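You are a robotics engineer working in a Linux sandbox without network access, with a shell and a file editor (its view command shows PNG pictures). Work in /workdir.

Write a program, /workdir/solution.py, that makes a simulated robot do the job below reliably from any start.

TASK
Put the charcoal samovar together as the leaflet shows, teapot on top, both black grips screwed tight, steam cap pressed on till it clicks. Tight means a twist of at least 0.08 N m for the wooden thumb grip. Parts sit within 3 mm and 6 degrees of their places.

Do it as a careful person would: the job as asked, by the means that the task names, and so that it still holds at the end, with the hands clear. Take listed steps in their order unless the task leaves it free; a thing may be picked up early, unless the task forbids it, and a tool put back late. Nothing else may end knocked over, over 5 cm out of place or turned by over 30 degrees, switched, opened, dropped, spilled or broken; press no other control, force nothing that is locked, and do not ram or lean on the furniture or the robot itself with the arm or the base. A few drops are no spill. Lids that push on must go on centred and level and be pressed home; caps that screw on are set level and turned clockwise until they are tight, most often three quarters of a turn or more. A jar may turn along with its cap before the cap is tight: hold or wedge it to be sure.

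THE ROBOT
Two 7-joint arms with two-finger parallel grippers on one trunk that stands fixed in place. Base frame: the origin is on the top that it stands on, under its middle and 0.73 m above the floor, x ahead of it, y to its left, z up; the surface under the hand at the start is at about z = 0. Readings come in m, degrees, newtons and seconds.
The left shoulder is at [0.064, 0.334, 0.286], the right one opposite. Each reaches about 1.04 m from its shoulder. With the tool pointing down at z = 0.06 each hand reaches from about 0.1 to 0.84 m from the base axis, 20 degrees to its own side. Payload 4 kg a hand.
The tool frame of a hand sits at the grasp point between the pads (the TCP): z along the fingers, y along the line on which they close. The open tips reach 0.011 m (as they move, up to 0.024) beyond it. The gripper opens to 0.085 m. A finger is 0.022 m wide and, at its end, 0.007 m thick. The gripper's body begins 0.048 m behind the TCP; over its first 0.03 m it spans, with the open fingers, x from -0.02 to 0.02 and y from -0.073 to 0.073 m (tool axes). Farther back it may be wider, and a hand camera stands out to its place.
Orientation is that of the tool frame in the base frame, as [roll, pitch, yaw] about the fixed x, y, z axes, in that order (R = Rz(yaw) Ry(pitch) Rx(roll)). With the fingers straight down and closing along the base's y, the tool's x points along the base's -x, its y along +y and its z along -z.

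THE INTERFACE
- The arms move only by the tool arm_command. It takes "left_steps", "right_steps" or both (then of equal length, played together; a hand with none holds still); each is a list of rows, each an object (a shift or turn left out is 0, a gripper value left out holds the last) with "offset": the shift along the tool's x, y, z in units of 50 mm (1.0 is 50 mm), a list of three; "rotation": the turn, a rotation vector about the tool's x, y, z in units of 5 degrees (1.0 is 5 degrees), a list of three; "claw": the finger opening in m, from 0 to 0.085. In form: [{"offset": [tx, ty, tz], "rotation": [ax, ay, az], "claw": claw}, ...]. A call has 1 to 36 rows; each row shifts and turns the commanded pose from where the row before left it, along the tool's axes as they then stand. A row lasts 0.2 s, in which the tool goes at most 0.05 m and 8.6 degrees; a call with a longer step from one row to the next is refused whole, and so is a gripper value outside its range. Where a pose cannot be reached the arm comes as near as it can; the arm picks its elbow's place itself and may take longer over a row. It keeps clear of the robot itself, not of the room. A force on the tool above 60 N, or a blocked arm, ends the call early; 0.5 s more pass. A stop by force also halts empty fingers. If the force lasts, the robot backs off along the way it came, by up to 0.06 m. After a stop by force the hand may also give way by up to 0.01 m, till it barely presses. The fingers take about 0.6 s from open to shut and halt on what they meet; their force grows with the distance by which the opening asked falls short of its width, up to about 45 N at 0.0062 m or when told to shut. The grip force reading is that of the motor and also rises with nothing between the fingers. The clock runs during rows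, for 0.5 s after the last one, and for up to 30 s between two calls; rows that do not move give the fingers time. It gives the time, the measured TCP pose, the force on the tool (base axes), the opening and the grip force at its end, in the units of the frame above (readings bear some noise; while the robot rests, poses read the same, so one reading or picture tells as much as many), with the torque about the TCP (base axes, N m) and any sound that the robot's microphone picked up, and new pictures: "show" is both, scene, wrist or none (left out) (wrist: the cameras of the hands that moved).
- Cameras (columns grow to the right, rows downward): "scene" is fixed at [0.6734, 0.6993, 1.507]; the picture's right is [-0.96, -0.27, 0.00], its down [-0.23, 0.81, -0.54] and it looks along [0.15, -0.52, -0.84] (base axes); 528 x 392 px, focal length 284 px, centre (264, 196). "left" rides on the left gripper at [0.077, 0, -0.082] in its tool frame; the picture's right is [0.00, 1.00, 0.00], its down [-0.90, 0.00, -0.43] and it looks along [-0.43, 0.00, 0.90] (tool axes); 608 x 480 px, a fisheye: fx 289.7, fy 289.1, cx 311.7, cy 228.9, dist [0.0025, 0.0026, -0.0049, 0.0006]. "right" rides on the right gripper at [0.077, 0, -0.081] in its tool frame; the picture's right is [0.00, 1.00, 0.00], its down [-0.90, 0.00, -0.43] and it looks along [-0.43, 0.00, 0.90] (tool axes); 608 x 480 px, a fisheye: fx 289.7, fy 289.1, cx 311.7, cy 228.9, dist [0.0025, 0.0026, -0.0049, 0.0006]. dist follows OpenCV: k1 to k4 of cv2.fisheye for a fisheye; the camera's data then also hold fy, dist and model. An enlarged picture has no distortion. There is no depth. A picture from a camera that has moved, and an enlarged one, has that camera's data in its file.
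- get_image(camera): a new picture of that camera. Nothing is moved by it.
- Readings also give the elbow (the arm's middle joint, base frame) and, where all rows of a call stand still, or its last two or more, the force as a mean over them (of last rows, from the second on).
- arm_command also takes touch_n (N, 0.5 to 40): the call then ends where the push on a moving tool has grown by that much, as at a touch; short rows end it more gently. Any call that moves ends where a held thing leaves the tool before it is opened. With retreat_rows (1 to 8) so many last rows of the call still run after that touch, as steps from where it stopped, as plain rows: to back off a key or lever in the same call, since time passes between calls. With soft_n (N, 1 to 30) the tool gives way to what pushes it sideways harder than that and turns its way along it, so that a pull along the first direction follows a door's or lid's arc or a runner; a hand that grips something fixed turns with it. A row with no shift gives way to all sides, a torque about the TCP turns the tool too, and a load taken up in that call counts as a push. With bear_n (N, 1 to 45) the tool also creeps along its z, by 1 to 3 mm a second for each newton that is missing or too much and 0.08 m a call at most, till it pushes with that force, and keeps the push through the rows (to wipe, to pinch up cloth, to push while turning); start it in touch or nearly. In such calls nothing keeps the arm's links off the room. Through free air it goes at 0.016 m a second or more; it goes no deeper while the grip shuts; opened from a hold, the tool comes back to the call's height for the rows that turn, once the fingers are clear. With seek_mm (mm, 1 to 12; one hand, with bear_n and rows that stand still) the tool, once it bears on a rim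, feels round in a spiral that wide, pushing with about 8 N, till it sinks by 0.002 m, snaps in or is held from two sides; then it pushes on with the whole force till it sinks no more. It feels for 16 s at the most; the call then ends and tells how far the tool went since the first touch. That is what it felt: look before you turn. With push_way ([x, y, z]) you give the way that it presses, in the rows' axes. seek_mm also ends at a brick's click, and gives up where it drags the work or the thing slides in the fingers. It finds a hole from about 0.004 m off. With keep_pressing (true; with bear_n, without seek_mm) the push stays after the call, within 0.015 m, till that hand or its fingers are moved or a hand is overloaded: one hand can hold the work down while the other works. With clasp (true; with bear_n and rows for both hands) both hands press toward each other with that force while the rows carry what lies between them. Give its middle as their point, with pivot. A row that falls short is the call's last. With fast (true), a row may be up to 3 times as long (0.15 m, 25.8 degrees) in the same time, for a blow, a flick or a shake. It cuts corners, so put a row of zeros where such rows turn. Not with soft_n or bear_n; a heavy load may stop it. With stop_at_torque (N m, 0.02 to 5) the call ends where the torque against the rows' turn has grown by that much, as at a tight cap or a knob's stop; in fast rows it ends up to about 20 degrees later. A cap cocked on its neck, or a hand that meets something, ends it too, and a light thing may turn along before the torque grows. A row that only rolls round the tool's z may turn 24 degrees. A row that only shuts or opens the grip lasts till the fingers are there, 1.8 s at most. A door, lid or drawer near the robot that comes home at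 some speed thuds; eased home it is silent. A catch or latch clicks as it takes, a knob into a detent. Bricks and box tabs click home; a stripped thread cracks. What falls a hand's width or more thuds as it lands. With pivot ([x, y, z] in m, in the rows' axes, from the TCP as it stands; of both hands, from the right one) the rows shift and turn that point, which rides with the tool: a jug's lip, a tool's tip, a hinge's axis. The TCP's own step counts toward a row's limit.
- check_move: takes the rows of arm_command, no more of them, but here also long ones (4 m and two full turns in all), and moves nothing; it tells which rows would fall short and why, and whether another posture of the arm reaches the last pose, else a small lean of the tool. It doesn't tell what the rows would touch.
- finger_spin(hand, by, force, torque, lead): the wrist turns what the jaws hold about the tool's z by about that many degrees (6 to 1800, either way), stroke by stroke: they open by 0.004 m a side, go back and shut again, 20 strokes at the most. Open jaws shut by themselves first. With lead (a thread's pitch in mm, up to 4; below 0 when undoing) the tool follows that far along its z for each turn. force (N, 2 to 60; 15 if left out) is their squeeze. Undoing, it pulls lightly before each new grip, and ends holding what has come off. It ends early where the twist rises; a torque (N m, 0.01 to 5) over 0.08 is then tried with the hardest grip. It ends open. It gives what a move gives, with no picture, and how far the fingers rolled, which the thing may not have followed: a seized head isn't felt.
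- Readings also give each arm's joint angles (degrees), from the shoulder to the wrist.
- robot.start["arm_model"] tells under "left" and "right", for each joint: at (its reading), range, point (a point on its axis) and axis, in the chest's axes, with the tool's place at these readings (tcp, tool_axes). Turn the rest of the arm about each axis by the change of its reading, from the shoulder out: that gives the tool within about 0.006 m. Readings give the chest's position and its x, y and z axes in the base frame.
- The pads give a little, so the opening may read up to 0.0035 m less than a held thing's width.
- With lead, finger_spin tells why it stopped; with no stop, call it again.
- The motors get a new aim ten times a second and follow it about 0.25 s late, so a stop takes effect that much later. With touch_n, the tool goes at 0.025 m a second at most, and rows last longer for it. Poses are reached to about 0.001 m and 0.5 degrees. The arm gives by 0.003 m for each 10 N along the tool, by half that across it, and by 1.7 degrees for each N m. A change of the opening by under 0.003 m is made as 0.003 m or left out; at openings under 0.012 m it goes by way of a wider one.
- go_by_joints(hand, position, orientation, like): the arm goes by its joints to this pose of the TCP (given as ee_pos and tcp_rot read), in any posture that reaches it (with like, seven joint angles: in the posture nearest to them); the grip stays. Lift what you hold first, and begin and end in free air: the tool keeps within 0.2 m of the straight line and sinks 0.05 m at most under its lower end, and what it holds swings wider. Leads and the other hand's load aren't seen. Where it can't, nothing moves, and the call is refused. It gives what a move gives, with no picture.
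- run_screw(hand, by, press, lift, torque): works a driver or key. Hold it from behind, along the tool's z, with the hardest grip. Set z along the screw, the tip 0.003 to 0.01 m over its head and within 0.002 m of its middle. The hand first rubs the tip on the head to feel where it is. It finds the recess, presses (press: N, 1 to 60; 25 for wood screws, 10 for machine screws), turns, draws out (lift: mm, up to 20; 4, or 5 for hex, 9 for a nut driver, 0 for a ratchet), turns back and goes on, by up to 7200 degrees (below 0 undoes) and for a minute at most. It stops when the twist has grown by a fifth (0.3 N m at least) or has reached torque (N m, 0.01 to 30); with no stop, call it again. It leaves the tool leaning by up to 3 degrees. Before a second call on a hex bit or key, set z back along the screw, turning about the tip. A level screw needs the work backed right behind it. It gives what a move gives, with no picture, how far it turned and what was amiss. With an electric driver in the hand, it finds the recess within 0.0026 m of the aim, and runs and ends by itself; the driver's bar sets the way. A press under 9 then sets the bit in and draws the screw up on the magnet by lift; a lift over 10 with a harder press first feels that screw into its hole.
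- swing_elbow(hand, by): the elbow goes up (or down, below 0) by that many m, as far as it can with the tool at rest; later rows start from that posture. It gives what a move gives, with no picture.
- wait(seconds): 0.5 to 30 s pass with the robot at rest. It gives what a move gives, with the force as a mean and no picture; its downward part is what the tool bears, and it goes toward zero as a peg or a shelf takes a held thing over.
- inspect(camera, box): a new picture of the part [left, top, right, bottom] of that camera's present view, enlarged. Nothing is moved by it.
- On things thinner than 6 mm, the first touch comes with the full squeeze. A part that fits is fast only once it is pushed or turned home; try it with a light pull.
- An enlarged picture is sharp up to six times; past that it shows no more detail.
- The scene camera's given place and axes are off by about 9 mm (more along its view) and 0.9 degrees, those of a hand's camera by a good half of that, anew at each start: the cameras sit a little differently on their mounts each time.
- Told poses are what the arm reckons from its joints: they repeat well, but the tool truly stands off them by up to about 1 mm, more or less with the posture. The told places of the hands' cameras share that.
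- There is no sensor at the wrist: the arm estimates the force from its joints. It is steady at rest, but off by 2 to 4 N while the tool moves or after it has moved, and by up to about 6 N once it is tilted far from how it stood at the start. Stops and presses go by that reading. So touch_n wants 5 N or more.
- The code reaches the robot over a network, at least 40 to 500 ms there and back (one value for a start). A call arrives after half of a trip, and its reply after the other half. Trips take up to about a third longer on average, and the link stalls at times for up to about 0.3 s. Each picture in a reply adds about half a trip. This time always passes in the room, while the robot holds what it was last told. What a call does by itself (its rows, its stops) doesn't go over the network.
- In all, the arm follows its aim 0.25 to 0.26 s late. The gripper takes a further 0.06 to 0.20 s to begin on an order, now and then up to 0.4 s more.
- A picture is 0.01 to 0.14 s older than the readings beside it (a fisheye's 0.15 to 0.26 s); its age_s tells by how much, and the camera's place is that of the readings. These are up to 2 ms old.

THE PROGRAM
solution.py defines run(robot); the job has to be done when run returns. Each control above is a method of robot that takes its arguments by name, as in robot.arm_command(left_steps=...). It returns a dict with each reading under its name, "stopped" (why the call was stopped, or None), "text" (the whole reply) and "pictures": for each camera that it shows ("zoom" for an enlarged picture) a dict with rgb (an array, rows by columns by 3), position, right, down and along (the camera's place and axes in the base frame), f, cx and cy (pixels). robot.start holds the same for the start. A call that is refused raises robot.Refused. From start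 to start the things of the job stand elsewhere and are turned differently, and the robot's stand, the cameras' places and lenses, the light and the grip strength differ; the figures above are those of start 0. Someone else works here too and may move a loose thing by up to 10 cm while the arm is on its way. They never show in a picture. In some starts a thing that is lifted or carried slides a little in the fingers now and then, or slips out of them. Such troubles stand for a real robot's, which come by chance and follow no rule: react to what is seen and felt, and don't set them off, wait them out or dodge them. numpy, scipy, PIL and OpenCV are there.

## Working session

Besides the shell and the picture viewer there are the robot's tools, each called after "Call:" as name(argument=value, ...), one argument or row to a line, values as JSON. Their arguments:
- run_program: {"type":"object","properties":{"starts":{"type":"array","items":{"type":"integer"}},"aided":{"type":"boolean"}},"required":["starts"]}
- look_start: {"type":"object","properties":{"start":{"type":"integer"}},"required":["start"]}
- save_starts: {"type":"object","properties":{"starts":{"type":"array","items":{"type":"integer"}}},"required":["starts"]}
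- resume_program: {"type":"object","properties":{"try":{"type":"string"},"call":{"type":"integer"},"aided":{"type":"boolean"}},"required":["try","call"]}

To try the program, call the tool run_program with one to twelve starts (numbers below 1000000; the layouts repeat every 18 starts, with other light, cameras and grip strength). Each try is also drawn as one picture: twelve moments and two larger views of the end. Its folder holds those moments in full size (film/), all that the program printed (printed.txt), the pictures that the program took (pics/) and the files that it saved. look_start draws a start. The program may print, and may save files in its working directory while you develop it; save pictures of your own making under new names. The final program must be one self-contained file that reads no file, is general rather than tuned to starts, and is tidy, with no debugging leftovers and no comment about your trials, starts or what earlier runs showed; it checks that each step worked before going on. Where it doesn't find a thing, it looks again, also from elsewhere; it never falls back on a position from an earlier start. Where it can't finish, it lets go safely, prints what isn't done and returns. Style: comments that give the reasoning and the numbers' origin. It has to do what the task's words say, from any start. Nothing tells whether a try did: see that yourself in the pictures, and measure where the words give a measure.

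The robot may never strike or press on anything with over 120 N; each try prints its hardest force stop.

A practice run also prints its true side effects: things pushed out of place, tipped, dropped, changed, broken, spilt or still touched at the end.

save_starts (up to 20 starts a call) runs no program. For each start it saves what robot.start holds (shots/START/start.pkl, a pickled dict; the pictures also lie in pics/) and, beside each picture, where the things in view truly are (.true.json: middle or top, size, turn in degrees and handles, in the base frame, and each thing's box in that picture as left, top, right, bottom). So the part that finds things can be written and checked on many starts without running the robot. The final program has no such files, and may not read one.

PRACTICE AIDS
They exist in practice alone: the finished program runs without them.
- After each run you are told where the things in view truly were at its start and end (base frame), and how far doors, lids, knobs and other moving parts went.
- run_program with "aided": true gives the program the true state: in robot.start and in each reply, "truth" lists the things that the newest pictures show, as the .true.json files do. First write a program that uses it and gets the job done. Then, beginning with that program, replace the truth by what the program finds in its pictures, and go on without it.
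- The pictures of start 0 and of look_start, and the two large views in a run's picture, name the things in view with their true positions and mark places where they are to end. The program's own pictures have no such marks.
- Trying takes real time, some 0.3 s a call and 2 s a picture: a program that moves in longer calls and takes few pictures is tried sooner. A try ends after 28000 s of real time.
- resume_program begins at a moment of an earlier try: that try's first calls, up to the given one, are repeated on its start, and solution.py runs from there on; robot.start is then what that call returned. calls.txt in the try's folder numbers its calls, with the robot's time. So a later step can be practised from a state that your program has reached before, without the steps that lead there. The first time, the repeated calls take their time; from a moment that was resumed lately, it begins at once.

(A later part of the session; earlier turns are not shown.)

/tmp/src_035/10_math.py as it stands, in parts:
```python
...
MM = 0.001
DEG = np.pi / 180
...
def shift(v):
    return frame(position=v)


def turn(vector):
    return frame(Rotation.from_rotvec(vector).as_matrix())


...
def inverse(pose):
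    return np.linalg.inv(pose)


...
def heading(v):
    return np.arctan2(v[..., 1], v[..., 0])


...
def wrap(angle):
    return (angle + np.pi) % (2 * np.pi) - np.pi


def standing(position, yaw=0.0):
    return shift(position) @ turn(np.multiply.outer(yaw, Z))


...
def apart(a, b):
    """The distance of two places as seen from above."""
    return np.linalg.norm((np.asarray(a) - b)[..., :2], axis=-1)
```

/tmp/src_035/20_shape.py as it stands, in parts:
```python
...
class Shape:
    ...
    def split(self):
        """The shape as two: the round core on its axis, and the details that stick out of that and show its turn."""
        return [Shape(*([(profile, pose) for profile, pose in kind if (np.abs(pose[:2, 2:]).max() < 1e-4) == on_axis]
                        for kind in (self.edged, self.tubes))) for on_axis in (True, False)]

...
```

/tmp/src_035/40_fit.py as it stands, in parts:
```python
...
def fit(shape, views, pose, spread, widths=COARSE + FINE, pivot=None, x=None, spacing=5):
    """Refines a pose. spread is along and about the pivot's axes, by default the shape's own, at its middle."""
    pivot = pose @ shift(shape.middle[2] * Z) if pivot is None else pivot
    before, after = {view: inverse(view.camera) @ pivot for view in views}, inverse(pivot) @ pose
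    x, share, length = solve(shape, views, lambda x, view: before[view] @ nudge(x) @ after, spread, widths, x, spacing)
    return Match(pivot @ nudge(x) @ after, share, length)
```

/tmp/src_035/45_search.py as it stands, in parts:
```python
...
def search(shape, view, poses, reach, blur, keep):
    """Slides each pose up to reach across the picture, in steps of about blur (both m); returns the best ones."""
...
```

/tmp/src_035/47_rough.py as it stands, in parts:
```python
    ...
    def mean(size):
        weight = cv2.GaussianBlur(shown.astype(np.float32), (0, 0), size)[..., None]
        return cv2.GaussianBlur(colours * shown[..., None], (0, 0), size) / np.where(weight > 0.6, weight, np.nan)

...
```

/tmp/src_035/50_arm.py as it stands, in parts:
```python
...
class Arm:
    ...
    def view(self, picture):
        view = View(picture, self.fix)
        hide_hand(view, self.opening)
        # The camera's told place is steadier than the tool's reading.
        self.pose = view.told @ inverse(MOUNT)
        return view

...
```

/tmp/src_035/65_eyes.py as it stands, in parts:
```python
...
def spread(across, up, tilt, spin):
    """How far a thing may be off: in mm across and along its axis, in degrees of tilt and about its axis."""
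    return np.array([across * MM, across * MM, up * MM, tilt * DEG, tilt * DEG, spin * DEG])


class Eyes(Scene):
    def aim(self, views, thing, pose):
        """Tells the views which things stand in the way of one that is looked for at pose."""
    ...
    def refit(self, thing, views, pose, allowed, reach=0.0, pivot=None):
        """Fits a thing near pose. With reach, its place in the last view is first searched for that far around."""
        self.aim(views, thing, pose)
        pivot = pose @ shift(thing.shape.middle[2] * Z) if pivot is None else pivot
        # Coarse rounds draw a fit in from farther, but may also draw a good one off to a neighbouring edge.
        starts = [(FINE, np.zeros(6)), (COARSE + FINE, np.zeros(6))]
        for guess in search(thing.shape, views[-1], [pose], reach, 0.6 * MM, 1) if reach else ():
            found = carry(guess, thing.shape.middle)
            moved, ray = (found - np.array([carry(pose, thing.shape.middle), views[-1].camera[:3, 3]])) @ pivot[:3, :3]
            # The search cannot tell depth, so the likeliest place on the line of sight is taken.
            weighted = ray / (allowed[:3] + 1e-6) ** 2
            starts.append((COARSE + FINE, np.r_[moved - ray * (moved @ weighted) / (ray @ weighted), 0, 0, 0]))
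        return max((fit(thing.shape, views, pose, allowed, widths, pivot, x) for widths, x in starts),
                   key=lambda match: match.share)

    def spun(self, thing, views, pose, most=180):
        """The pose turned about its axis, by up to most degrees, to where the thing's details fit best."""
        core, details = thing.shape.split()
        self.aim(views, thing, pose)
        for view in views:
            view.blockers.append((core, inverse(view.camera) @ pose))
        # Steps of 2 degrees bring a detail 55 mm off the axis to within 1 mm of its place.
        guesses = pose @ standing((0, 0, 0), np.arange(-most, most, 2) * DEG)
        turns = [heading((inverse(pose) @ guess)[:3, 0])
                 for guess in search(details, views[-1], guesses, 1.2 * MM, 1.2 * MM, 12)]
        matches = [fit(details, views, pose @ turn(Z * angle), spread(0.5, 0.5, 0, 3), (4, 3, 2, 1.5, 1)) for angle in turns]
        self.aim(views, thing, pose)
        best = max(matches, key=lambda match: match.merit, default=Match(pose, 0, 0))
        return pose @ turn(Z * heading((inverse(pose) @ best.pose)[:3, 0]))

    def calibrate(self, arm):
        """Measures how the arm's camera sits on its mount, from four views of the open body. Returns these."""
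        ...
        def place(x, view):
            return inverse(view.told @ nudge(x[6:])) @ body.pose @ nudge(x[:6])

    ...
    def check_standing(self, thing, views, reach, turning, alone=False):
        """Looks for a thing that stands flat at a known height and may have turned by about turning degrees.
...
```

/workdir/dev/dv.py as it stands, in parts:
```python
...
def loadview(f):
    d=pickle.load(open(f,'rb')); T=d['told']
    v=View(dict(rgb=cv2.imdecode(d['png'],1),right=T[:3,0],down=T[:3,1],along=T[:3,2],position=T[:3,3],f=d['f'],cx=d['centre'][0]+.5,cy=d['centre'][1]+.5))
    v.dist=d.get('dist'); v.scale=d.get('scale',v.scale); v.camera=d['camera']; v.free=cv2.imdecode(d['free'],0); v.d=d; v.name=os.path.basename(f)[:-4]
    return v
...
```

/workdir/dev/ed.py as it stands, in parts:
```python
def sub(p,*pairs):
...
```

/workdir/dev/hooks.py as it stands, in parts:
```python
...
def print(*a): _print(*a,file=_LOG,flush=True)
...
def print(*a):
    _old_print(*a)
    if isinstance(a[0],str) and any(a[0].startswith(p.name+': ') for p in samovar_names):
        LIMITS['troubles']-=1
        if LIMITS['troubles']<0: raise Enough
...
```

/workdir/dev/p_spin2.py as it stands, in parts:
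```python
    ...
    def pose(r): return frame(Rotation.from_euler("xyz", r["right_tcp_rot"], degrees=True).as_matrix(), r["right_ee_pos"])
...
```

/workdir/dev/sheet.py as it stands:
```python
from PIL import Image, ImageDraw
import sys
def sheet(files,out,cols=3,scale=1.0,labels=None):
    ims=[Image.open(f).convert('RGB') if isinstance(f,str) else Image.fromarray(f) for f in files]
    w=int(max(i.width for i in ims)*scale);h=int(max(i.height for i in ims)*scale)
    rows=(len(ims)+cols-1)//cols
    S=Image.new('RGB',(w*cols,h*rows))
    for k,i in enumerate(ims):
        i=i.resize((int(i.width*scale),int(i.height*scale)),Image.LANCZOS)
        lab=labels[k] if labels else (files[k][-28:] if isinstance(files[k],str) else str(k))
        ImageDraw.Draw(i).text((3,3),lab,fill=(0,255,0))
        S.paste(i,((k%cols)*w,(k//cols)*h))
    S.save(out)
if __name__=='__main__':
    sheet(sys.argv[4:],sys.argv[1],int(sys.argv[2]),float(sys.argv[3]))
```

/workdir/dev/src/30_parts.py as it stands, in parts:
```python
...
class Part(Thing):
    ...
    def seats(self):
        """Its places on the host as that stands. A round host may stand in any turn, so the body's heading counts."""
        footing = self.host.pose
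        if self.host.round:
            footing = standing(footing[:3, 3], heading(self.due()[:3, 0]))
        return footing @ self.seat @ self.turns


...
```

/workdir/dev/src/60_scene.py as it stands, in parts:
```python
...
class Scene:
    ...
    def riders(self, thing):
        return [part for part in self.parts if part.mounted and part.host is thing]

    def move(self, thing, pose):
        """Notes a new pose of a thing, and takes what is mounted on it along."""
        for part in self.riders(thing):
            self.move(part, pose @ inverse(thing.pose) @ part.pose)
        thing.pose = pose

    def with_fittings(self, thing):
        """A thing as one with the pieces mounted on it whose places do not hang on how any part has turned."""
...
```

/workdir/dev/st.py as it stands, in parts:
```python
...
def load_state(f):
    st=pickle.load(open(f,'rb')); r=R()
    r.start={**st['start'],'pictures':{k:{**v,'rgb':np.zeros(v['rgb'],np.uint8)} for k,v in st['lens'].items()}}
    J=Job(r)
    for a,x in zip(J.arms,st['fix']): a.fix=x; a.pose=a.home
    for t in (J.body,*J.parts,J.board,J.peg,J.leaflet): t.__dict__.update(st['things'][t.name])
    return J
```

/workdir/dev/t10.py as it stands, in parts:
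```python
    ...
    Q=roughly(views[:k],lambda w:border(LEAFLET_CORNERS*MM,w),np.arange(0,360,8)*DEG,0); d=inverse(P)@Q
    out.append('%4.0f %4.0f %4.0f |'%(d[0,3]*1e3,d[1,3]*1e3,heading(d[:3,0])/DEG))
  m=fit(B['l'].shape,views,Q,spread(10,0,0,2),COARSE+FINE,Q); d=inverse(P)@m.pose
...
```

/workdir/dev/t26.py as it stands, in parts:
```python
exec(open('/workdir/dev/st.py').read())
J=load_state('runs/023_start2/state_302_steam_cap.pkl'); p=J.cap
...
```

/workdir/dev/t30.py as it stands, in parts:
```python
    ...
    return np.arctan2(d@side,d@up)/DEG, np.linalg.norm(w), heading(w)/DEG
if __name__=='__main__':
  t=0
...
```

```bash
cd /workdir && cat dev/dv.py dev/st.py dev/truthscene.py dev/ed.py; ls runs | tr '\n' ' '; ls runs/040_start12 | grep -i cover | tr '\n' ' '
```

```text
import pickle,sys,glob,json,time,os
sys.path.insert(0,'/workdir/dev')
from sheet import sheet
for _f in sorted(glob.glob('/workdir/dev/src/*.py')): exec(compile(open(_f).read(),_f,'exec'))
np.set_printoptions(precision=4, suppress=True, linewidth=200)
def loadpic(f): return pickle.load(open(f,'rb'))['pictures']['zoom']
def draw(view,shape,pose,im=None,sp=5,col=None):
    im=view.rgb.copy() if im is None else im
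    p,px,ac,l,o=view.outline(shape,inverse(view.camera)@pose,sp)
    if len(p):
        s,off=view.crossings(px,ac,3); g=(s*np.exp(-.5*off**2)).max(1)
        for q,k in zip(px,g): cv2.circle(im,(int(q[0]*8),int(q[1]*8)),8,col or ((0,255,0) if k>.4 else (255,0,255)),-1,cv2.LINE_AA,3)
    return im
def pp(T): return '%s ax %s yaw %.1f'%(np.round(T[:3,3]*1e3,2),np.round(T[:3,2],3),heading(T[:3,0])/DEG)
def tri(obs):
    A=np.zeros((3,3));b=np.zeros(3)
    for v,u in obs:
        d=unit(v.camera[:3,:3]@np.r_[(np.array(u)-v.centre)/v.f,1]); M=np.eye(3)-np.outer(d,d); A+=M; b+=M@v.camera[:3,3]
    return np.linalg.solve(A,b)
def loadview(f):
    d=pickle.load(open(f,'rb')); T=d['told']
    v=View(dict(rgb=cv2.imdecode(d['png'],1),right=T[:3,0],down=T[:3,1],along=T[:3,2],position=T[:3,3],f=d['f'],cx=d['centre'][0]+.5,cy=d['centre'][1]+.5))
    v.dist=d.get('dist'); v.scale=d.get('scale',v.scale); v.camera=d['camera']; v.free=cv2.imdecode(d['free'],0); v.d=d; v.name=os.path.basename(f)[:-4]
    return v
def LV(run,n): return loadview(glob.glob('/workdir/runs/%03d_*/%03d_*.pkl'%(run,n))[0])
def fishview(pic,fix=np.eye(4)):
    v=View(pic,fix); hide_hand(v,OPEN); return v
def truth(n): return json.load(open('/workdir/shots/%d/pics/000_scene.true.json'%(n%18)))['things']
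exec(open('/workdir/dev/truthscene.py').read())
exec(open('/workdir/dev/dv.py').read())
class R: pass
def load_state(f):
    st=pickle.load(open(f,'rb')); r=R()
    r.start={**st['start'],'pictures':{k:{**v,'rgb':np.zeros(v['rgb'],np.uint8)} for k,v in st['lens'].items()}}
    J=Job(r)
    for a,x in zip(J.arms,st['fix']): a.fix=x; a.pose=a.home
    for t in (J.body,*J.parts,J.board,J.peg,J.leaflet): t.__dict__.update(st['things'][t.name])
    return J
NAMES={'tap key':'tap key','ring cover':'ring cover','steam cap':'steam cap','chimney damper':'chimney damper','teapot crown':'teapot crown','brewing teapot':'brewing teapot','leaf infuser':'leaf infuser','teapot cover':'teapot cover'}
def truth_pose(t,thing):
    yaw=t['yaw']*DEG; c=np.array(t['centre'])
    if t['name']=='charcoal samovar': return standing(c*[1,1,0]-0.03*level(yaw-np.pi/2)+[0,0,.012],yaw)
    if t['name']=='samovar board': return standing(c*[1,1,0],yaw)
    if t['name']=='samovar leaflet': return standing(c*[1,1,0]+0.0965*level(yaw-np.pi/2),yaw)
    T=standing(c,yaw)@turn(X*t['tilt']*DEG)@shift(-thing.shape.middle)
    if t['tilt']==0: T[2,3]=round(T[2,3]/.012)*.012
    return T
def seed(scene,truth):
    grips=[p for p in scene.parts if 'grip' in p.name]
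    for t in truth:
        n=t['name']
        if n=='wooden thumb grip': th=grips.pop(0)
        else: th={'charcoal samovar':scene.body,'samovar board':scene.board,'samovar leaflet':scene.leaflet,**{p.name:p for p in scene.parts}}.get(n)
        if th: th.pose=truth_pose(t,th)
def sub(p,*pairs):
    p=p if '/' in p else 'dev/src/'+p; s=open(p).read()
    for a,b in pairs:
        if isinstance(a,tuple):
            i=s.index(a[0]); j=s.index(a[1],i) if a[1] else len(s); s=s[:i]+b+s[j:]
        else:
            assert s.count(a)==1,(p,a,s.count(a)); s=s.replace(a,b)
    open(p,'w').write(s)
002_start1 003_start0 004_start7 005_start0 006_start11 007_start11 008_start29 009_start0 009_start8 010_start11 011_start0 012_start11 013_start11 014_start11 015_start2 015_start3 016_start2 016_start3 017_start1 017_start10 017_start12 017_start13 017_start17 017_start4 017_start5 017_start8 017_start9 018_start7 019_start7 020_start7 021_start7 022_start7 023_start2 023_start4 024_start4 025_start4 026_start4 027_start4 028_start4 029_start4 030_start4 031_start3 031_start8 032_start8 033_start0 034_start2 034_start8 035_start13 035_start17 035_start5 035_start9 036_start9 037_start9 038_start9 039_start9 040_start1 040_start10 040_start12 040_start17 039_examine_ring_cover.jpg 039_examine_ring_cover.pkl 040_held_ring_cover.jpg 040_held_ring_cover.pkl 046_held_ring_cover.jpg 046_held_ring_cover.pkl 047_ring_cover.jpg 047_ring_cover.pkl 048_ring_cover.jpg 048_ring_cover.pkl 052_ring_cover.jpg 052_ring_cover.pkl 053_ring_cover.jpg 053_ring_cover.pkl 058_ring_cover.jpg 058_ring_cover.pkl 059_ring_cover.jpg 059_ring_cover.pkl 062_ring_cover.jpg 062_ring_cover.pkl 063_ring_cover.jpg 063_ring_cover.pkl 068_ring_cover.jpg 068_ring_cover.pkl 069_ring_cover.jpg 069_ring_cover.pkl 082_ring_cover.jpg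 082_ring_cover.pkl 083_ring_cover.jpg 083_ring_cover.pkl 089_ring_cover.jpg 089_ring_cover.pkl 090_ring_cover.jpg 090_ring_cover.pkl 095_ring_cover.jpg 095_ring_cover.pkl 096_ring_cover.jpg 096_ring_cover.pkl 101_ring_cover.jpg 101_ring_cover.pkl 102_ring_cover.jpg 102_ring_cover.pkl 103_ring_cover.jpg 103_ring_cover.pkl 104_ring_cover.jpg 104_ring_cover.pkl 105_ring_cover.jpg 105_ring_cover.pkl 106_ring_cover.jpg 106_ring_cover.pkl 175_examine_teapot_cover.jpg 175_examine_teapot_cover.pkl 176_held_teapot_cover.jpg 176_held_teapot_cover.pkl 180_held_teapot_cover.jpg 180_held_teapot_cover.pkl 181_teapot_cover.jpg 181_teapot_cover.pkl 182_teapot_cover.jpg 182_teapot_cover.pkl state_096_ring_cover.pkl state_603_teapot_cover.pkl 
```

```bash
cd /workdir && grep -n "ring_cover\|thumb\|steam\|MISFIT" runs/040_start17/log.txt | cut -c1-190 | head -90
```

```text
13:  t108 018_spot FOUND peg 0.79 429 | thumb grip 0.46 94
14:  t108 020_spot FOUND ney damper 0.74 477 | thumb grip 0.38 34 TRUE [ 1.  1. -0.] tilt 0/0
15:  t108 021_spot FOUND steam cap 0.81 221 | thumb grip 0.34 6 TRUE [ 0.  1. -0.] tilt 0/0
16:  t108 022_spot FOUND thumb grip 0.76 341 | thumb grip 0.76 341 TRUE [ 1.  0. -0.] tilt 180/180
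20:  t169 029_spot FOUND thumb grip 0.86 455 TRUE [-0.  0. -0.] tilt 0/0
59:  MISFIT tap key aside 0.3 up -0.1 ang 0.4 due 0.3
62:  078_examine_ring_cover anew 0.79 1783 d [ 0.6 -0.1  0. ] [ 0.  -0.  -0.2] TRUE [-1. -0. -0.] tilt 0/0 dyaw 0
64:  080_held_ring_cover sh 0.74 len 1265 d [0.3 0.1 0.2] [-0.   0.2  0. ] TRUE [ 0.  1. -0.] tilt 0/0 dyaw 0
67:  084_held_ring_cover sh 0.71 len 1273 d [-0.1  0.2 -0.1] [ 0.3 -0.  -0.2] TRUE [-1.  0. -0.] tilt 0/0 dyaw -0
69:  085_ring_cover sh 0.76 len 3282 d [-0.8  0.  -0.1] [ 0.1  0.1 -0. ] TRUE [ 0.  0. -0.] tilt 0/0 dyaw -0
70:  MISFIT ring cover aside 0.0 up -0.4 ang 0.4 due 0.0
71:t380 call 193 ADVANCE left thumb grip
72:t380 cpu 94 PLAN left thumb grip right cost 4.21 w 23 lean 40 tip [ 5. -3. 15.] REST
73:  087_examine_left_thumb_grip anew 0.74 712 d [ 0.5  0.3 -0. ] [0. 0. 0.] TRUE [ 0.  1. -0.] tilt 180/180
75:  088_held_left_thumb_grip sh 0.77 len 946 d [-0.1  0.5  0.6] [ 0.1 -0.2 -0.2] TRUE [ 0.  0. -1.] tilt 179/180
76:  089_held_left_thumb_grip sh 0.79 len 964 d [-0.   0.   0.1] [ 0.  0. -0.] TRUE [ 1. -0.  1.] tilt 105/105
78:  090_examine_left_thumb_grip anew 0.72 622 d [ 2.2 -1.4 -3.2] [ -7.9 -11.9   2.6] TRUE [ 0. -0. -0.] tilt 91/90
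79:t416 call 209 ADVANCE left thumb grip
80:t416 cpu 96 PLAN left thumb grip right cost 6.97 w 23 lean 61 tip [-4.  4.  9.] seat
82:  091_examine_left_thumb_grip anew 0.75 598 d [ 0.8  1.  -0. ] [0.7 1.  0. ] TRUE [-1.  0. -0.] tilt 92/90
84:  092_held_left_thumb_grip sh 0.67 len 872 d [-1.6  0.4  0.8] [-0.1 -1.6  0.1] TRUE [-1. -0. -2.] tilt 90/90
87:  095_ring_cover sh 0.69 len 1935 d [0.2 0.1 0. ] [ 0.   0.  -0.1] TRUE [0. 0. 0.] tilt 0/0 dyaw -0
88:  097_held_left_thumb_grip sh 0.58 len 741 d [ 0.4 -0.  -0.5] [-0.2 -0.4  0.2] TRUE [ 1.  0. -0.] tilt 1/1
90:  098_left_thumb_grip sh 0.75 len 1852 d [ 0.4 -0.  -0.8] [ 0.2  0.3 -0. ] TRUE [ 0.  0. -0.] tilt 0/0
91:  MISFIT left thumb grip aside 0.6 up 1.9 ang 0.2 due 1.1
92:t467 call 235 ADVANCE left thumb grip
96:  101_ring_cover sh 0.68 len 2632 d [-0.1  0.2  0. ] [ 0.   0.  -0.1] TRUE [-0. -0.  0.] tilt 0/0 dyaw 0
97:t584 call 285 ADVANCE right thumb grip
98:t584 cpu 103 PLAN right thumb grip right cost 1.70 w 23 lean 10 tip [ 1.  0. 12.] seat
99:  103_examine_right_thumb_grip anew 0.74 796 d [0.2 0.2 0. ] [-0.  0.  0.] TRUE [ 341.  -41. -171.] tilt 0/0
101:  104_held_right_thumb_grip sh 0.64 len 985 d [-0.5 -0.   0.7] [-0.9 -0.2 -0.4] TRUE [ 0.  0. -1.] tilt 1/1
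103:  107_ring_cover sh 0.65 len 1610 d [0.1 0.4 0. ] [ 0.  0. -0.] TRUE [-1. -0.  0.] tilt 0/0 dyaw 0
104:  109_held_right_thumb_grip sh 0.60 len 929 d [ 0.  0. -0.] [-0.2 -0.  -0.1] TRUE [-1.  0. -1.] tilt 0/0
106:  110_right_thumb_grip sh 0.67 len 1580 d [ 0.8 -0.2  0.7] [-0.2 -1.2  0. ] TRUE [ 0. -0.  0.] tilt 1/0
107:  MISFIT right thumb grip aside 0.8 up 2.6 ang 1.1 due 0.6
108:t628 call 309 ADVANCE right thumb grip
113:  113_ring_cover sh 0.66 len 3027 d [-0.  -0.3  0. ] [0.  0.  0.3] TRUE [ 0. -0.  0.] tilt 0/0 dyaw 1
114:t754 call 361 ADVANCE steam cap
115:t754 cpu 110 PLAN steam cap right cost 1.99 w 16 lean 0 tip [-0. -0.  3.] seat
116:  115_examine_steam_cap anew 0.82 668 d [-0.3 -0.4  0. ] [0. 0. 0.] TRUE [-0.  1. -0.] tilt 0/0
118:  116_held_steam_cap sh 0.69 len 560 d [0.5 0.2 0.3] [-0.1  0.4  0. ] TRUE [ 0.  1. -1.] tilt 0/0
120:  119_ring_cover sh 0.70 len 2010 d [-0.2 -0.3  0. ] [ 0.   0.  -0.6] TRUE [-0. -0.  0.] tilt 0/0 dyaw 0
121:  121_held_steam_cap sh 0.77 len 631 d [ 0.2 -0.  -0.2] [-0.  -0.1  0. ] TRUE [0. 0. 1.] tilt 0/0
123:  122_steam_cap sh 0.59 len 1113 d [ 0.2 -0.6  0.3] [0.  0.3 0. ] TRUE [-0.  1.  0.] tilt 0/0
124:  MISFIT steam cap aside 0.5 up 1.6 ang 0.2 due 0.9
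125:t798 call 386 ADVANCE steam cap
129:  125_ring_cover sh 0.73 len 3483 d [-0.1  0.   0. ] [ 0.  0. -0.] TRUE [-0. -0.  0.] tilt 0/0 dyaw 1
130:  127_ring_cover sh 0.68 len 2626 d [-0.3 -0.4  0. ] [-0.1 -0.2  0.2] TRUE [ 0. -0.  0.] tilt 0/0 dyaw -4
131:  MISFIT ring cover aside 0.4 up 0.0 ang 4.6 due 0.4
132:  129_ring_cover sh 0.64 len 2452 d [-0.4 -0.2 -0.1] [-0.2  0.  -0.9] TRUE [ 0. -0.  0.] tilt 0/0 dyaw 5
133:  MISFIT ring cover aside 0.5 up -0.1 ang 4.9 due 0.5
134:  131_ring_cover sh 0.76 len 2777 d [ 0.1  0.1 -0.1] [-0.  -0.1  0. ] TRUE [-0. -0.  0.] tilt 0/0 dyaw -4
135:  MISFIT ring cover aside 0.2 up -0.1 ang 4.9 due 0.2
136:  MISFIT ring cover aside 0.2 up -0.1 ang 4.9 due 0.2
137:steam cap: it sits 0.2 mm aside, -0.1 mm high and 5 degrees askew
141:  134_examine_ring_cover anew 0.00 -0 d [ 0.3 -0.1 -0.4] [-0.   0.  -1.1] TRUE [-0. -0. -0.] tilt 0/0 dyaw -5
143:  136_held_ring_cover sh 0.61 len 1011 d [-0.4  0.5  0.1] [-0.   0.3  0.5] TRUE [0. 1. 0.] tilt 0/0 dyaw -6
146:  143_held_ring_cover sh 0.62 len 1020 d [ 0.  0. -0.] [-0.1 -0.  -0. ] TRUE [-0. -0.  0.] tilt 0/0 dyaw -5
148:  144_ring_cover sh 0.69 len 2687 d [-0.8  0.1 -0.1] [0.  0.2 1.4] TRUE [0. 1. 0.] tilt 0/0 dyaw 5
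149:  MISFIT ring cover aside 0.3 up -0.1 ang 9.9 due 0.3
150:  146_ring_cover sh 0.76 len 3026 d [-0.7 -0.  -0.1] [ 0.1  0.2 -0.8] TRUE [0. 1. 0.] tilt 0/0 dyaw 1
151:  MISFIT ring cover aside 0.4 up -0.0 ang 6.1 due 0.4
152:  148_ring_cover sh 0.75 len 3139 d [-0.8 -0.1 -0.3] [-0.   0.1 -1.5] TRUE [1. 1. 0.] tilt 0/0 dyaw 1
153:  MISFIT ring cover aside 0.5 up -0.3 ang 6.3 due 0.5
154:  MISFIT ring cover aside 0.5 up -0.3 ang 6.3 due 0.5
155:steam cap: it sits 0.5 mm aside, -0.3 mm high and 6 degrees askew
159:  151_examine_ring_cover anew 0.00 -0 d [-0.   0.2  0.3] [ 0.3 -0.1  5.6] TRUE [1. 1. 0.] tilt 0/0 dyaw 6
161:  152_examine_ring_cover anew 0.00 -0 d [-0.  -0.1  0. ] [-0.2  0.   0.2] TRUE [1. 1. 0.] tilt 0/0 dyaw 7
163:  154_held_ring_cover sh 0.65 len 1055 d [ 0.4 -0.1  0. ] [ 0.1  0.1 -0.7] TRUE [0. 0. 0.] tilt 0/0 dyaw 7
166:  160_held_ring_cover sh 0.69 len 1121 d [-0.  0.  0.] [-0.  -0.1 -0.3] TRUE [ 0.  0. -0.] tilt 0/0 dyaw 7
168:  161_ring_cover sh 0.75 len 2518 d [-0.5  0.1  0.3] [0.1 0.1 0.6] TRUE [0. 0. 0.] tilt 0/0 dyaw 1
169:  MISFIT ring cover aside 0.6 up 0.1 ang 6.1 due 0.6
170:  163_ring_cover sh 0.79 len 2738 d [-0.6  0.1  0.2] [0.1 0.  0.7] TRUE [0. 0. 0.] tilt 0/0 dyaw 3
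171:  MISFIT ring cover aside 0.7 up -0.0 ang 4.8 due 0.7
173:  166_ring_cover sh 0.71 len 3392 d [-0.   0.1 -0. ] [ 0.   0.  -0.1] TRUE [ 0. -0.  0.] tilt 0/0 dyaw -5
176:  169_ring_cover sh 0.70 len 3320 d [ 0.1  0.1 -0. ] [ 0.   0.  -0.1] TRUE [1. 0. 0.] tilt 0/0 dyaw -5
177:  171_ring_cover sh 0.76 len 2804 d [-0.2 -0.  -0. ] [-0.1  0.   0.1] TRUE [ 1. -0.  0.] tilt 0/0 dyaw -4
178:  MISFIT ring cover aside 0.7 up -0.0 ang 0.2 due 0.7
191:  MISFIT chimney damper aside 0.5 up -0.0 ang 0.2 due 0.5
202:  MISFIT teapot crown aside 0.5 up 0.3 ang 0.3 due 0.5
214:  MISFIT brewing teapot aside 1.5 up -0.3 ang 0.5 due 1.6
225:  MISFIT leaf infuser aside 0.5 up -0.0 ang 0.0 due 1.7
236:  MISFIT teapot cover aside 0.7 up -0.1 ang 0.1 due 1.6
```

```bash
cd /workdir && export OMP_NUM_THREADS=1 && cat > dev/t29.py <<'E'
exec(open('/workdir/dev/st.py').read())
import re
def pairs(pat,name):
    for d in sorted(glob.glob('/workdir/runs/'+pat)):
        fs=sorted(f for f in glob.glob(d+'/*_%s.pkl'%name) if re.search(r'/\d+_%s.pkl'%name,f))
        k=0
        while k<len(fs)-1:
            a,b=(int(os.path.basename(f)[:3]) for f in fs[k:k+2])
            if b==a+1: yield d,fs[k],fs[k+1]; k+=2
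            else: k+=1
def setup(J,v):
    known=dict(v.d['things'])
    for t in (J.body,*J.parts,J.board,J.peg,J.leaflet): t.pose=known.get(t.name); t.doubted=False
    for p in J.parts: p.mounted=p.pose is not None and p.host.pose is not None and (p.host is J.body or p.host.mounted) and apart(p.pose[:3,3],p.seats()[0,:3,3])<.015
    for a in J.arms: a.load=None
    for n,T in v.d['held']:
        a=J.arms[0]; a.load=[p for p in J.parts if p.name==n][0]; a.held=inverse(a.pose)@T
if __name__=='__main__':
  J=load_state(glob.glob('/workdir/runs/040_start12/state_*bearings.pkl')[0])
  name=sys.argv[2]; errs=[]
  for d,fa,fb in pairs(sys.argv[1],name.replace(' ','_')):
    vs=[loadview(fa),loadview(fb)]
    tt=[t for t in vs[0].d.get('truth') or () if t['name']==name]
    if not tt: continue
    out=[]
    for dl in (0,3,-9):
        setup(J,vs[0]); P=[p for p in J.parts if p.name==name][0]
        if not P.mounted: break
        true=tt[0]['yaw']*DEG
        cur=P.pose; 
        J.move(P,standing(cur[:3,3],true))
        if P is J.cover:
            for r in J.riders(P): r.pose=shift([0,0,r.pose[2,3]-r.seats()[0,2,3]])@r.seats()[0]
        J.move(P,standing(cur[:3,3],true+dl*DEG))
        t0=time.time(); ok=J.check_standing(P,vs,5*MM,24)
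        e=wrap(heading(P.pose[:3,0])-true)/DEG
        if P is J.key: e=(e+90)%180-90
        out.append('%5.1f%s'%(e,'' if ok else '!')); errs.append(e)
    if out: print(os.path.basename(d),vs[0].name,'f %4.0f %4.0f'%(vs[0].f,vs[1].f),'riders',len(J.riders(P)),'held',len(vs[0].d['held']),*out,'%.1fs'%(time.time()-t0),'<<<<' if np.abs(errs[-3:]).max()>1.5 else '',flush=True)
  errs=np.abs(errs); print(len(errs),'bad',(errs>1.5).sum(),'rms of good %.2f'%np.sqrt((errs[errs<=1.5]**2).mean()))
E
python dev/t29.py '040_*' 'ring cover'
```

```text
040_start1 059_ring_cover f  514  498 riders 0 held 0   0.3   0.3   0.3 0.5s 
040_start1 064_ring_cover f 1624  319 riders 0 held 1   0.4   0.4   0.4 0.6s 
040_start1 070_ring_cover f  422  479 riders 1 held 0  -0.4  -0.4  -0.4 0.6s 
040_start1 076_ring_cover f 1674  290 riders 1 held 1  -0.4  -0.4  -0.4 0.8s 
040_start1 082_ring_cover f  383  486 riders 2 held 0   0.1   0.1   0.1 0.8s 
040_start1 088_ring_cover f 1462  290 riders 2 held 1   0.1   0.1   0.1 1.0s 
040_start1 094_ring_cover f  445  493 riders 3 held 0   0.0   0.0   0.0 0.8s 
040_start1 097_ring_cover f  389  457 riders 3 held 0   0.3   0.3   0.3 0.9s 
040_start1 099_ring_cover f  553  606 riders 3 held 0   0.2   0.2   0.2 1.0s 
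040_start10 053_ring_cover f  504  538 riders 0 held 0   0.4   0.4   0.4 0.5s 
040_start10 059_ring_cover f 1580  290 riders 0 held 1   0.3   0.3   0.3 0.6s 
040_start10 065_ring_cover f  366  484 riders 1 held 0   0.4   0.4   0.4 0.6s 
040_start10 070_ring_cover f 1618  302 riders 1 held 1   0.4   0.4   0.4 0.7s 
040_start10 076_ring_cover f  412  442 riders 2 held 0   0.0   0.0   0.0 0.7s 
040_start10 090_ring_cover f 1494  290 riders 2 held 1   0.1   0.1   0.1 1.2s 
040_start10 096_ring_cover f  392  464 riders 3 held 0   0.1   0.1   0.1 0.9s 
040_start10 099_ring_cover f  448  473 riders 3 held 0   0.1   0.1   0.1 0.9s 
040_start10 101_ring_cover f  563  503 riders 3 held 0   0.0   0.0   0.0 1.1s 
040_start12 047_ring_cover f  524  518 riders 0 held 0  -0.6  -0.6  -0.6 0.6s 
040_start12 052_ring_cover f 1481  317 riders 0 held 1  -0.5  -0.5  -0.5 0.6s 
040_start12 058_ring_cover f  427  468 riders 1 held 0  -0.5  -0.5  -0.5 0.6s 
040_start12 062_ring_cover f  388  484 riders 1 held 0  -0.5  -0.5  -0.5 0.6s 
040_start12 068_ring_cover f 1415  290 riders 1 held 1   4.5  -0.4  -0.4 0.8s <<<<
040_start12 082_ring_cover f 1387  290 riders 1 held 1  -0.5  -0.5  -0.5 0.9s 
040_start12 089_ring_cover f  482  469 riders 2 held 0  -0.4  -0.4  -0.4 0.7s 
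040_start12 095_ring_cover f 1638  290 riders 2 held 1  -0.4  -0.4  -0.4 1.2s 
040_start12 101_ring_cover f  425  513 riders 3 held 0  -0.5  -0.5  -0.5 0.9s 
040_start12 103_ring_cover f  572  498 riders 3 held 0  -0.5  -0.5  -0.5 1.0s 
040_start12 105_ring_cover f  498  425 riders 3 held 0  -0.5  -0.5  -0.5 1.0s 
040_start17 085_ring_cover f  501  515 riders 0 held 0  -0.1  -0.1  -0.1 0.6s 
040_start17 095_ring_cover f 1086  290 riders 0 held 1  -0.2  -0.2  -0.2 0.6s 
040_start17 101_ring_cover f  416  501 riders 1 held 0   0.1   0.1   0.1 0.7s 
040_start17 107_ring_cover f 1620  290 riders 1 held 1   0.1   0.1   0.1 0.9s 
040_start17 113_ring_cover f  404  472 riders 2 held 0   0.1   0.1   0.1 0.8s 
040_start17 119_ring_cover f 1478  290 riders 2 held 1   0.2   0.2   0.2 1.0s 
040_start17 125_ring_cover f  406  494 riders 3 held 0   0.1   0.1   0.1 0.9s 
040_start17 127_ring_cover f  625  508 riders 3 held 0   0.2   0.2   0.2 1.1s 
040_start17 129_ring_cover f  508  508 riders 3 held 0   0.2   0.2   0.2 1.1s 
040_start17 131_ring_cover f  508  516 riders 3 held 0   0.2   0.2   0.2 1.1s 
040_start17 144_ring_cover f  498  531 riders 3 held 0   0.5   0.5   0.5 1.1s 
040_start17 146_ring_cover f  531  588 riders 3 held 0   0.5   0.5   0.5 1.1s 
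040_start17 148_ring_cover f  588  517 riders 3 held 0   0.5   0.5   0.5 1.1s 
040_start17 161_ring_cover f  499  452 riders 3 held 0   0.2   0.2   0.2 1.0s 
040_start17 163_ring_cover f  452  556 riders 3 held 0   0.3   0.3   0.3 1.0s 
040_start17 166_ring_cover f  389  489 riders 3 held 0   0.3   0.3   0.3 0.9s 
040_start17 169_ring_cover f  388  469 riders 3 held 0  -0.1  -0.1  -0.1 0.9s 
040_start17 171_ring_cover f  601  523 riders 3 held 0  -0.0  -0.0  -0.0 1.0s 
141 bad 1 rms of good 0.33
```

```bash
cd /workdir && export OMP_NUM_THREADS=1 && cat > /tmp/t.py <<'E'
src=open('/workdir/dev/t29.py').read().split("if __name__")[0]; exec(src)
J=load_state(glob.glob('/workdir/runs/040_start12/state_*bearings.pkl')[0])
vs=[loadview('/workdir/runs/040_start12/%03d_ring_cover.pkl'%k) for k in (68,69)]
setup(J,vs[0]); P=J.cover
true=[t for t in vs[0].d['truth'] if t['name']=='ring cover'][0]['yaw']*DEG
J.move(P,standing(P.pose[:3,3],true))
for r in J.riders(P): r.pose=r.seats()[0]
W=J.with_fittings(P); core,details=W.shape.split(); pose=P.pose
J.aim(vs,W,pose)
for v in vs: v.blockers.append((core,inverse(v.camera)@pose))
guesses=pose@standing((0,0,0),np.arange(-24,24,2)*DEG)
for v in vs: print([round(heading((inverse(pose)@g)[:3,0])/DEG,1) for g in search(details,v,guesses,1.2*MM,1.2*MM,12)])
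for a in range(-6,8,1):
    m=fit(details,vs,pose@turn(Z*a*DEG),spread(.5,.5,0,3),(4,3,2,1.5,1))
    print(a,'%.1f'%(heading((inverse(pose)@m.pose)[:3,0])/DEG),np.round((m.pose-pose)[:2,3]*1e3,1),'%.2f %.0f %.0f'%(m.share,m.length,m.merit))
E
python /tmp/t.py
```

```text
[np.float64(-2.1), np.float64(0.2), np.float64(2.2), np.float64(16.1), np.float64(19.9), np.float64(14.2), np.float64(12.2), np.float64(-4.2), np.float64(18.1), np.float64(22.0), np.float64(9.9), np.float64(3.9)]
[np.float64(0.1), np.float64(-2.0), np.float64(-4.2), np.float64(2.2), np.float64(4.0), np.float64(-18.1), np.float64(8.1), np.float64(-14.0), np.float64(22.0), np.float64(6.0), np.float64(11.8), np.float64(17.8)]
-6 -6.2 [-0.  0.] 0.08 34 -164
-5 -4.9 [-0.1 -0.1] 0.06 25 -168
-4 -3.7 [0.1 0.1] 0.04 17 -183
-3 -3.0 [-0.1 -0.1] 0.03 12 -196
-2 -1.9 [0.1 0.1] 0.12 49 -138
-1 -0.9 [0.2 0.2] 0.51 215 112
0 -0.4 [0. 0.] 0.17 73 -104
1 0.7 [0.1 0.1] 0.05 21 -182
2 2.1 [-0. -0.] 0.04 15 -186
3 3.3 [0.1 0.1] 0.08 35 -164
4 4.2 [0.1 0. ] 0.10 34 -119
5 4.8 [-0.1 -0.1] 0.11 48 -140
6 5.9 [-0.1 -0.1] 0.08 33 -166
7 6.9 [0.2 0.2] 0.08 33 -163
```

```bash
cd /workdir && export OMP_NUM_THREADS=1 && python - <<'E'
exec(open('dev/ed.py').read())
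sub('65_eyes.py',(("        # Steps of 2 degrees bring","        self.aim(views, thing, pose)\n        best"),
'''        # Steps of 2 degrees bring a detail 55 mm off the axis to within 1 mm of its place.
        guesses = pose @ standing((0, 0, 0), np.arange(-most, most, 2) * DEG)
        turns = {round(heading((inverse(pose) @ guess)[:3, 0]) / DEG) for view in views
                 for guess in search(details, view, guesses, 1.2 * MM, 1.2 * MM, 8)}
        # The first round reaches 1.5 mm to each side in the closest view.
        scale = max(view.f / np.linalg.norm(view.camera[:3, 3] - pose[:3, 3]) for view in views)
        widths = np.geomspace(max(1.2 * MM * scale, 4), 1, 7)
        matches = [fit(details, views, pose @ turn(Z * angle * DEG), spread(0.5, 0.5, 0, 3), widths)
                   for angle in sorted(turns | {0})]
'''))
E
sed -i 's/for dl in (0,3,-9)/for dl in (0,1.1,3.4,-9.3)/; s/errs\[-3:\]/errs[-4:]/' dev/t29.py
(python dev/t29.py '0[34]*' 'ring cover' > /tmp/a.txt &  python dev/t29.py '0[34]*' 'brewing teapot' > /tmp/b.txt; python dev/t29.py '0[34]*' 'tap key' > /tmp/c.txt; wait); grep '<<\|bad' /tmp/a.txt /tmp/b.txt /tmp/c.txt
```

```text
/tmp/a.txt:035_start17 107_ring_cover f 1063  290 riders 0 held 1   0.0!   1.1!   3.4!  -9.3! 0.7s <<<<
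/tmp/a.txt:384 bad 2 rms of good 0.33
/tmp/b.txt:034_start8 139_brewing_teapot f  290  383 riders 0 held 0   0.0!   1.1!   3.4!  -9.3! 0.8s <<<<
/tmp/b.txt:034_start8 153_brewing_teapot f  290  494 riders 0 held 0   0.0!   1.1!   3.4!  -9.3! 0.8s <<<<
/tmp/b.txt:152 bad 4 rms of good 0.40
/tmp/c.txt:035_start5 041_tap_key f 1167  792 riders 0 held 0   0.0!   1.1!   3.4!  -9.3! 0.7s <<<<
/tmp/c.txt:104 bad 2 rms of good 0.33
```

```bash
cd /workdir && grep -n -B3 -A4 "107_ring_cover" runs/035_start17/log.txt | cut -c1-170; grep -n -A3 "139_brewing\|153_brewing" runs/034_start8/log.txt | cut -c1-170;  grep -n -B2 -A4 "041_tap" runs/035_start5/log.txt | cut -c1-170; python dev/sheet.py /tmp/s.png 3 0.8 runs/035_start17/107_ring_cover.jpg runs/035_start17/108_ring_cover.jpg runs/035_start5/041_tap_key.jpg runs/034_start8/139_brewing_teapot.jpg runs/034_start8/140_brewing_teapot.jpg runs/034_start8/154_brewing_teapot.jpg
```

```text
99-  104_held_left_thumb_grip sh 0.19 len 271 d [-1.4  0.2  1.5] [-0. -0. -0.] TRUE [-2.  2. -2.] tilt 1/18
100-  LOAD MOVED [-2.2 -3.4  0. ] [-14.8   9.1  -0.3]  TRUE [-1.  1. -1.] tilt 18/18
101-  106_samovar_body sh 0.22 len 346 d [-0.1 -0.2 -0. ] [ 0.  0. -0.] TRUE [-0.6 -0. ] 1
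102:  107_ring_cover sh 0.23 len 550 d [-0.1 -0.3 -0. ] [0.  0.  1.7] TRUE [ 40. -56. -28.] tilt 0/26 dyaw 16
103-left thumb grip: the ring cover is no longer where it was
104-  sink True [ 3.9  1.  21.6] F [-0.5, -1.1, 0.3] op 22.7
105-  sink True [ 1.8  0.1 42.7] F [3.9, -0.9, -1.3] op 24.0
106-  sink True [ 1.6  2.3 41.4] F [1.6, -0.7, 1.2] op 24.0
164:  139_brewing_teapot sh 0.73 len 2571 d [-1.7  1.1  0.9] [  1.  -12.   -1.2] TRUE [-1.  0.  0.] tilt 13/12 dyaw 0
165-  MISFIT brewing teapot aside 5.2 up 3.0 ang 12.6 due 4.8
166-brewing teapot: it sits 5.2 mm aside, 3.0 mm high and 13 degrees askew
167-  141_samovar_body sh 0.69 len 393 d [ 0.4 -0.1  0. ] [ 0.   0.  -0.1] TRUE [-0.3 -1.3] 1
--
178:  153_brewing_teapot sh 0.70 len 2772 d [-0.4  1.1  0.8] [ -0.8 -10.3  -0.8] TRUE [-1.  1.  0.] tilt 11/11 dyaw -0
179-  MISFIT brewing teapot aside 6.5 up 3.3 ang 11.3 due 6.1
180-brewing teapot: it sits 6.5 mm aside, 3.3 mm high and 11 degrees askew
181-  155_samovar_body sh 0.83 len 703 d [0.5 0.3 0. ] [ 0.   0.  -0.1] TRUE [-0.6 -1.3] 0
31-  040_held_tap_key sh 0.70 len 495 d [ 0.   0.  -0.1] [-0.1  0.2  0.1] TRUE [ 0. -0. -0.] tilt 0/0 dyaw -0
32-  sink False [-0.6  0.2 -0.3] F [-0.1, -1.4, 3.6] op 4.8
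33:  041_tap_key sh 0.33 len 662 d [-1.1  0.1  1.3] [-0.3  2.2  0.4] TRUE [ 0. -1.  1.] tilt 2/0 dyaw 1
34-  043_tap_key sh 0.55 len 1157 d [-0.3  0.3  1.4] [-0.3  0.3  0.1] TRUE [-1. -1.  1.] tilt 0/0 dyaw -0
35-  MISFIT tap key aside 0.8 up 1.2 ang 0.2 due 0.8
36-t212 call 112 ADVANCE tap key
37-t212 call 112 ADVANCE ring cover
```

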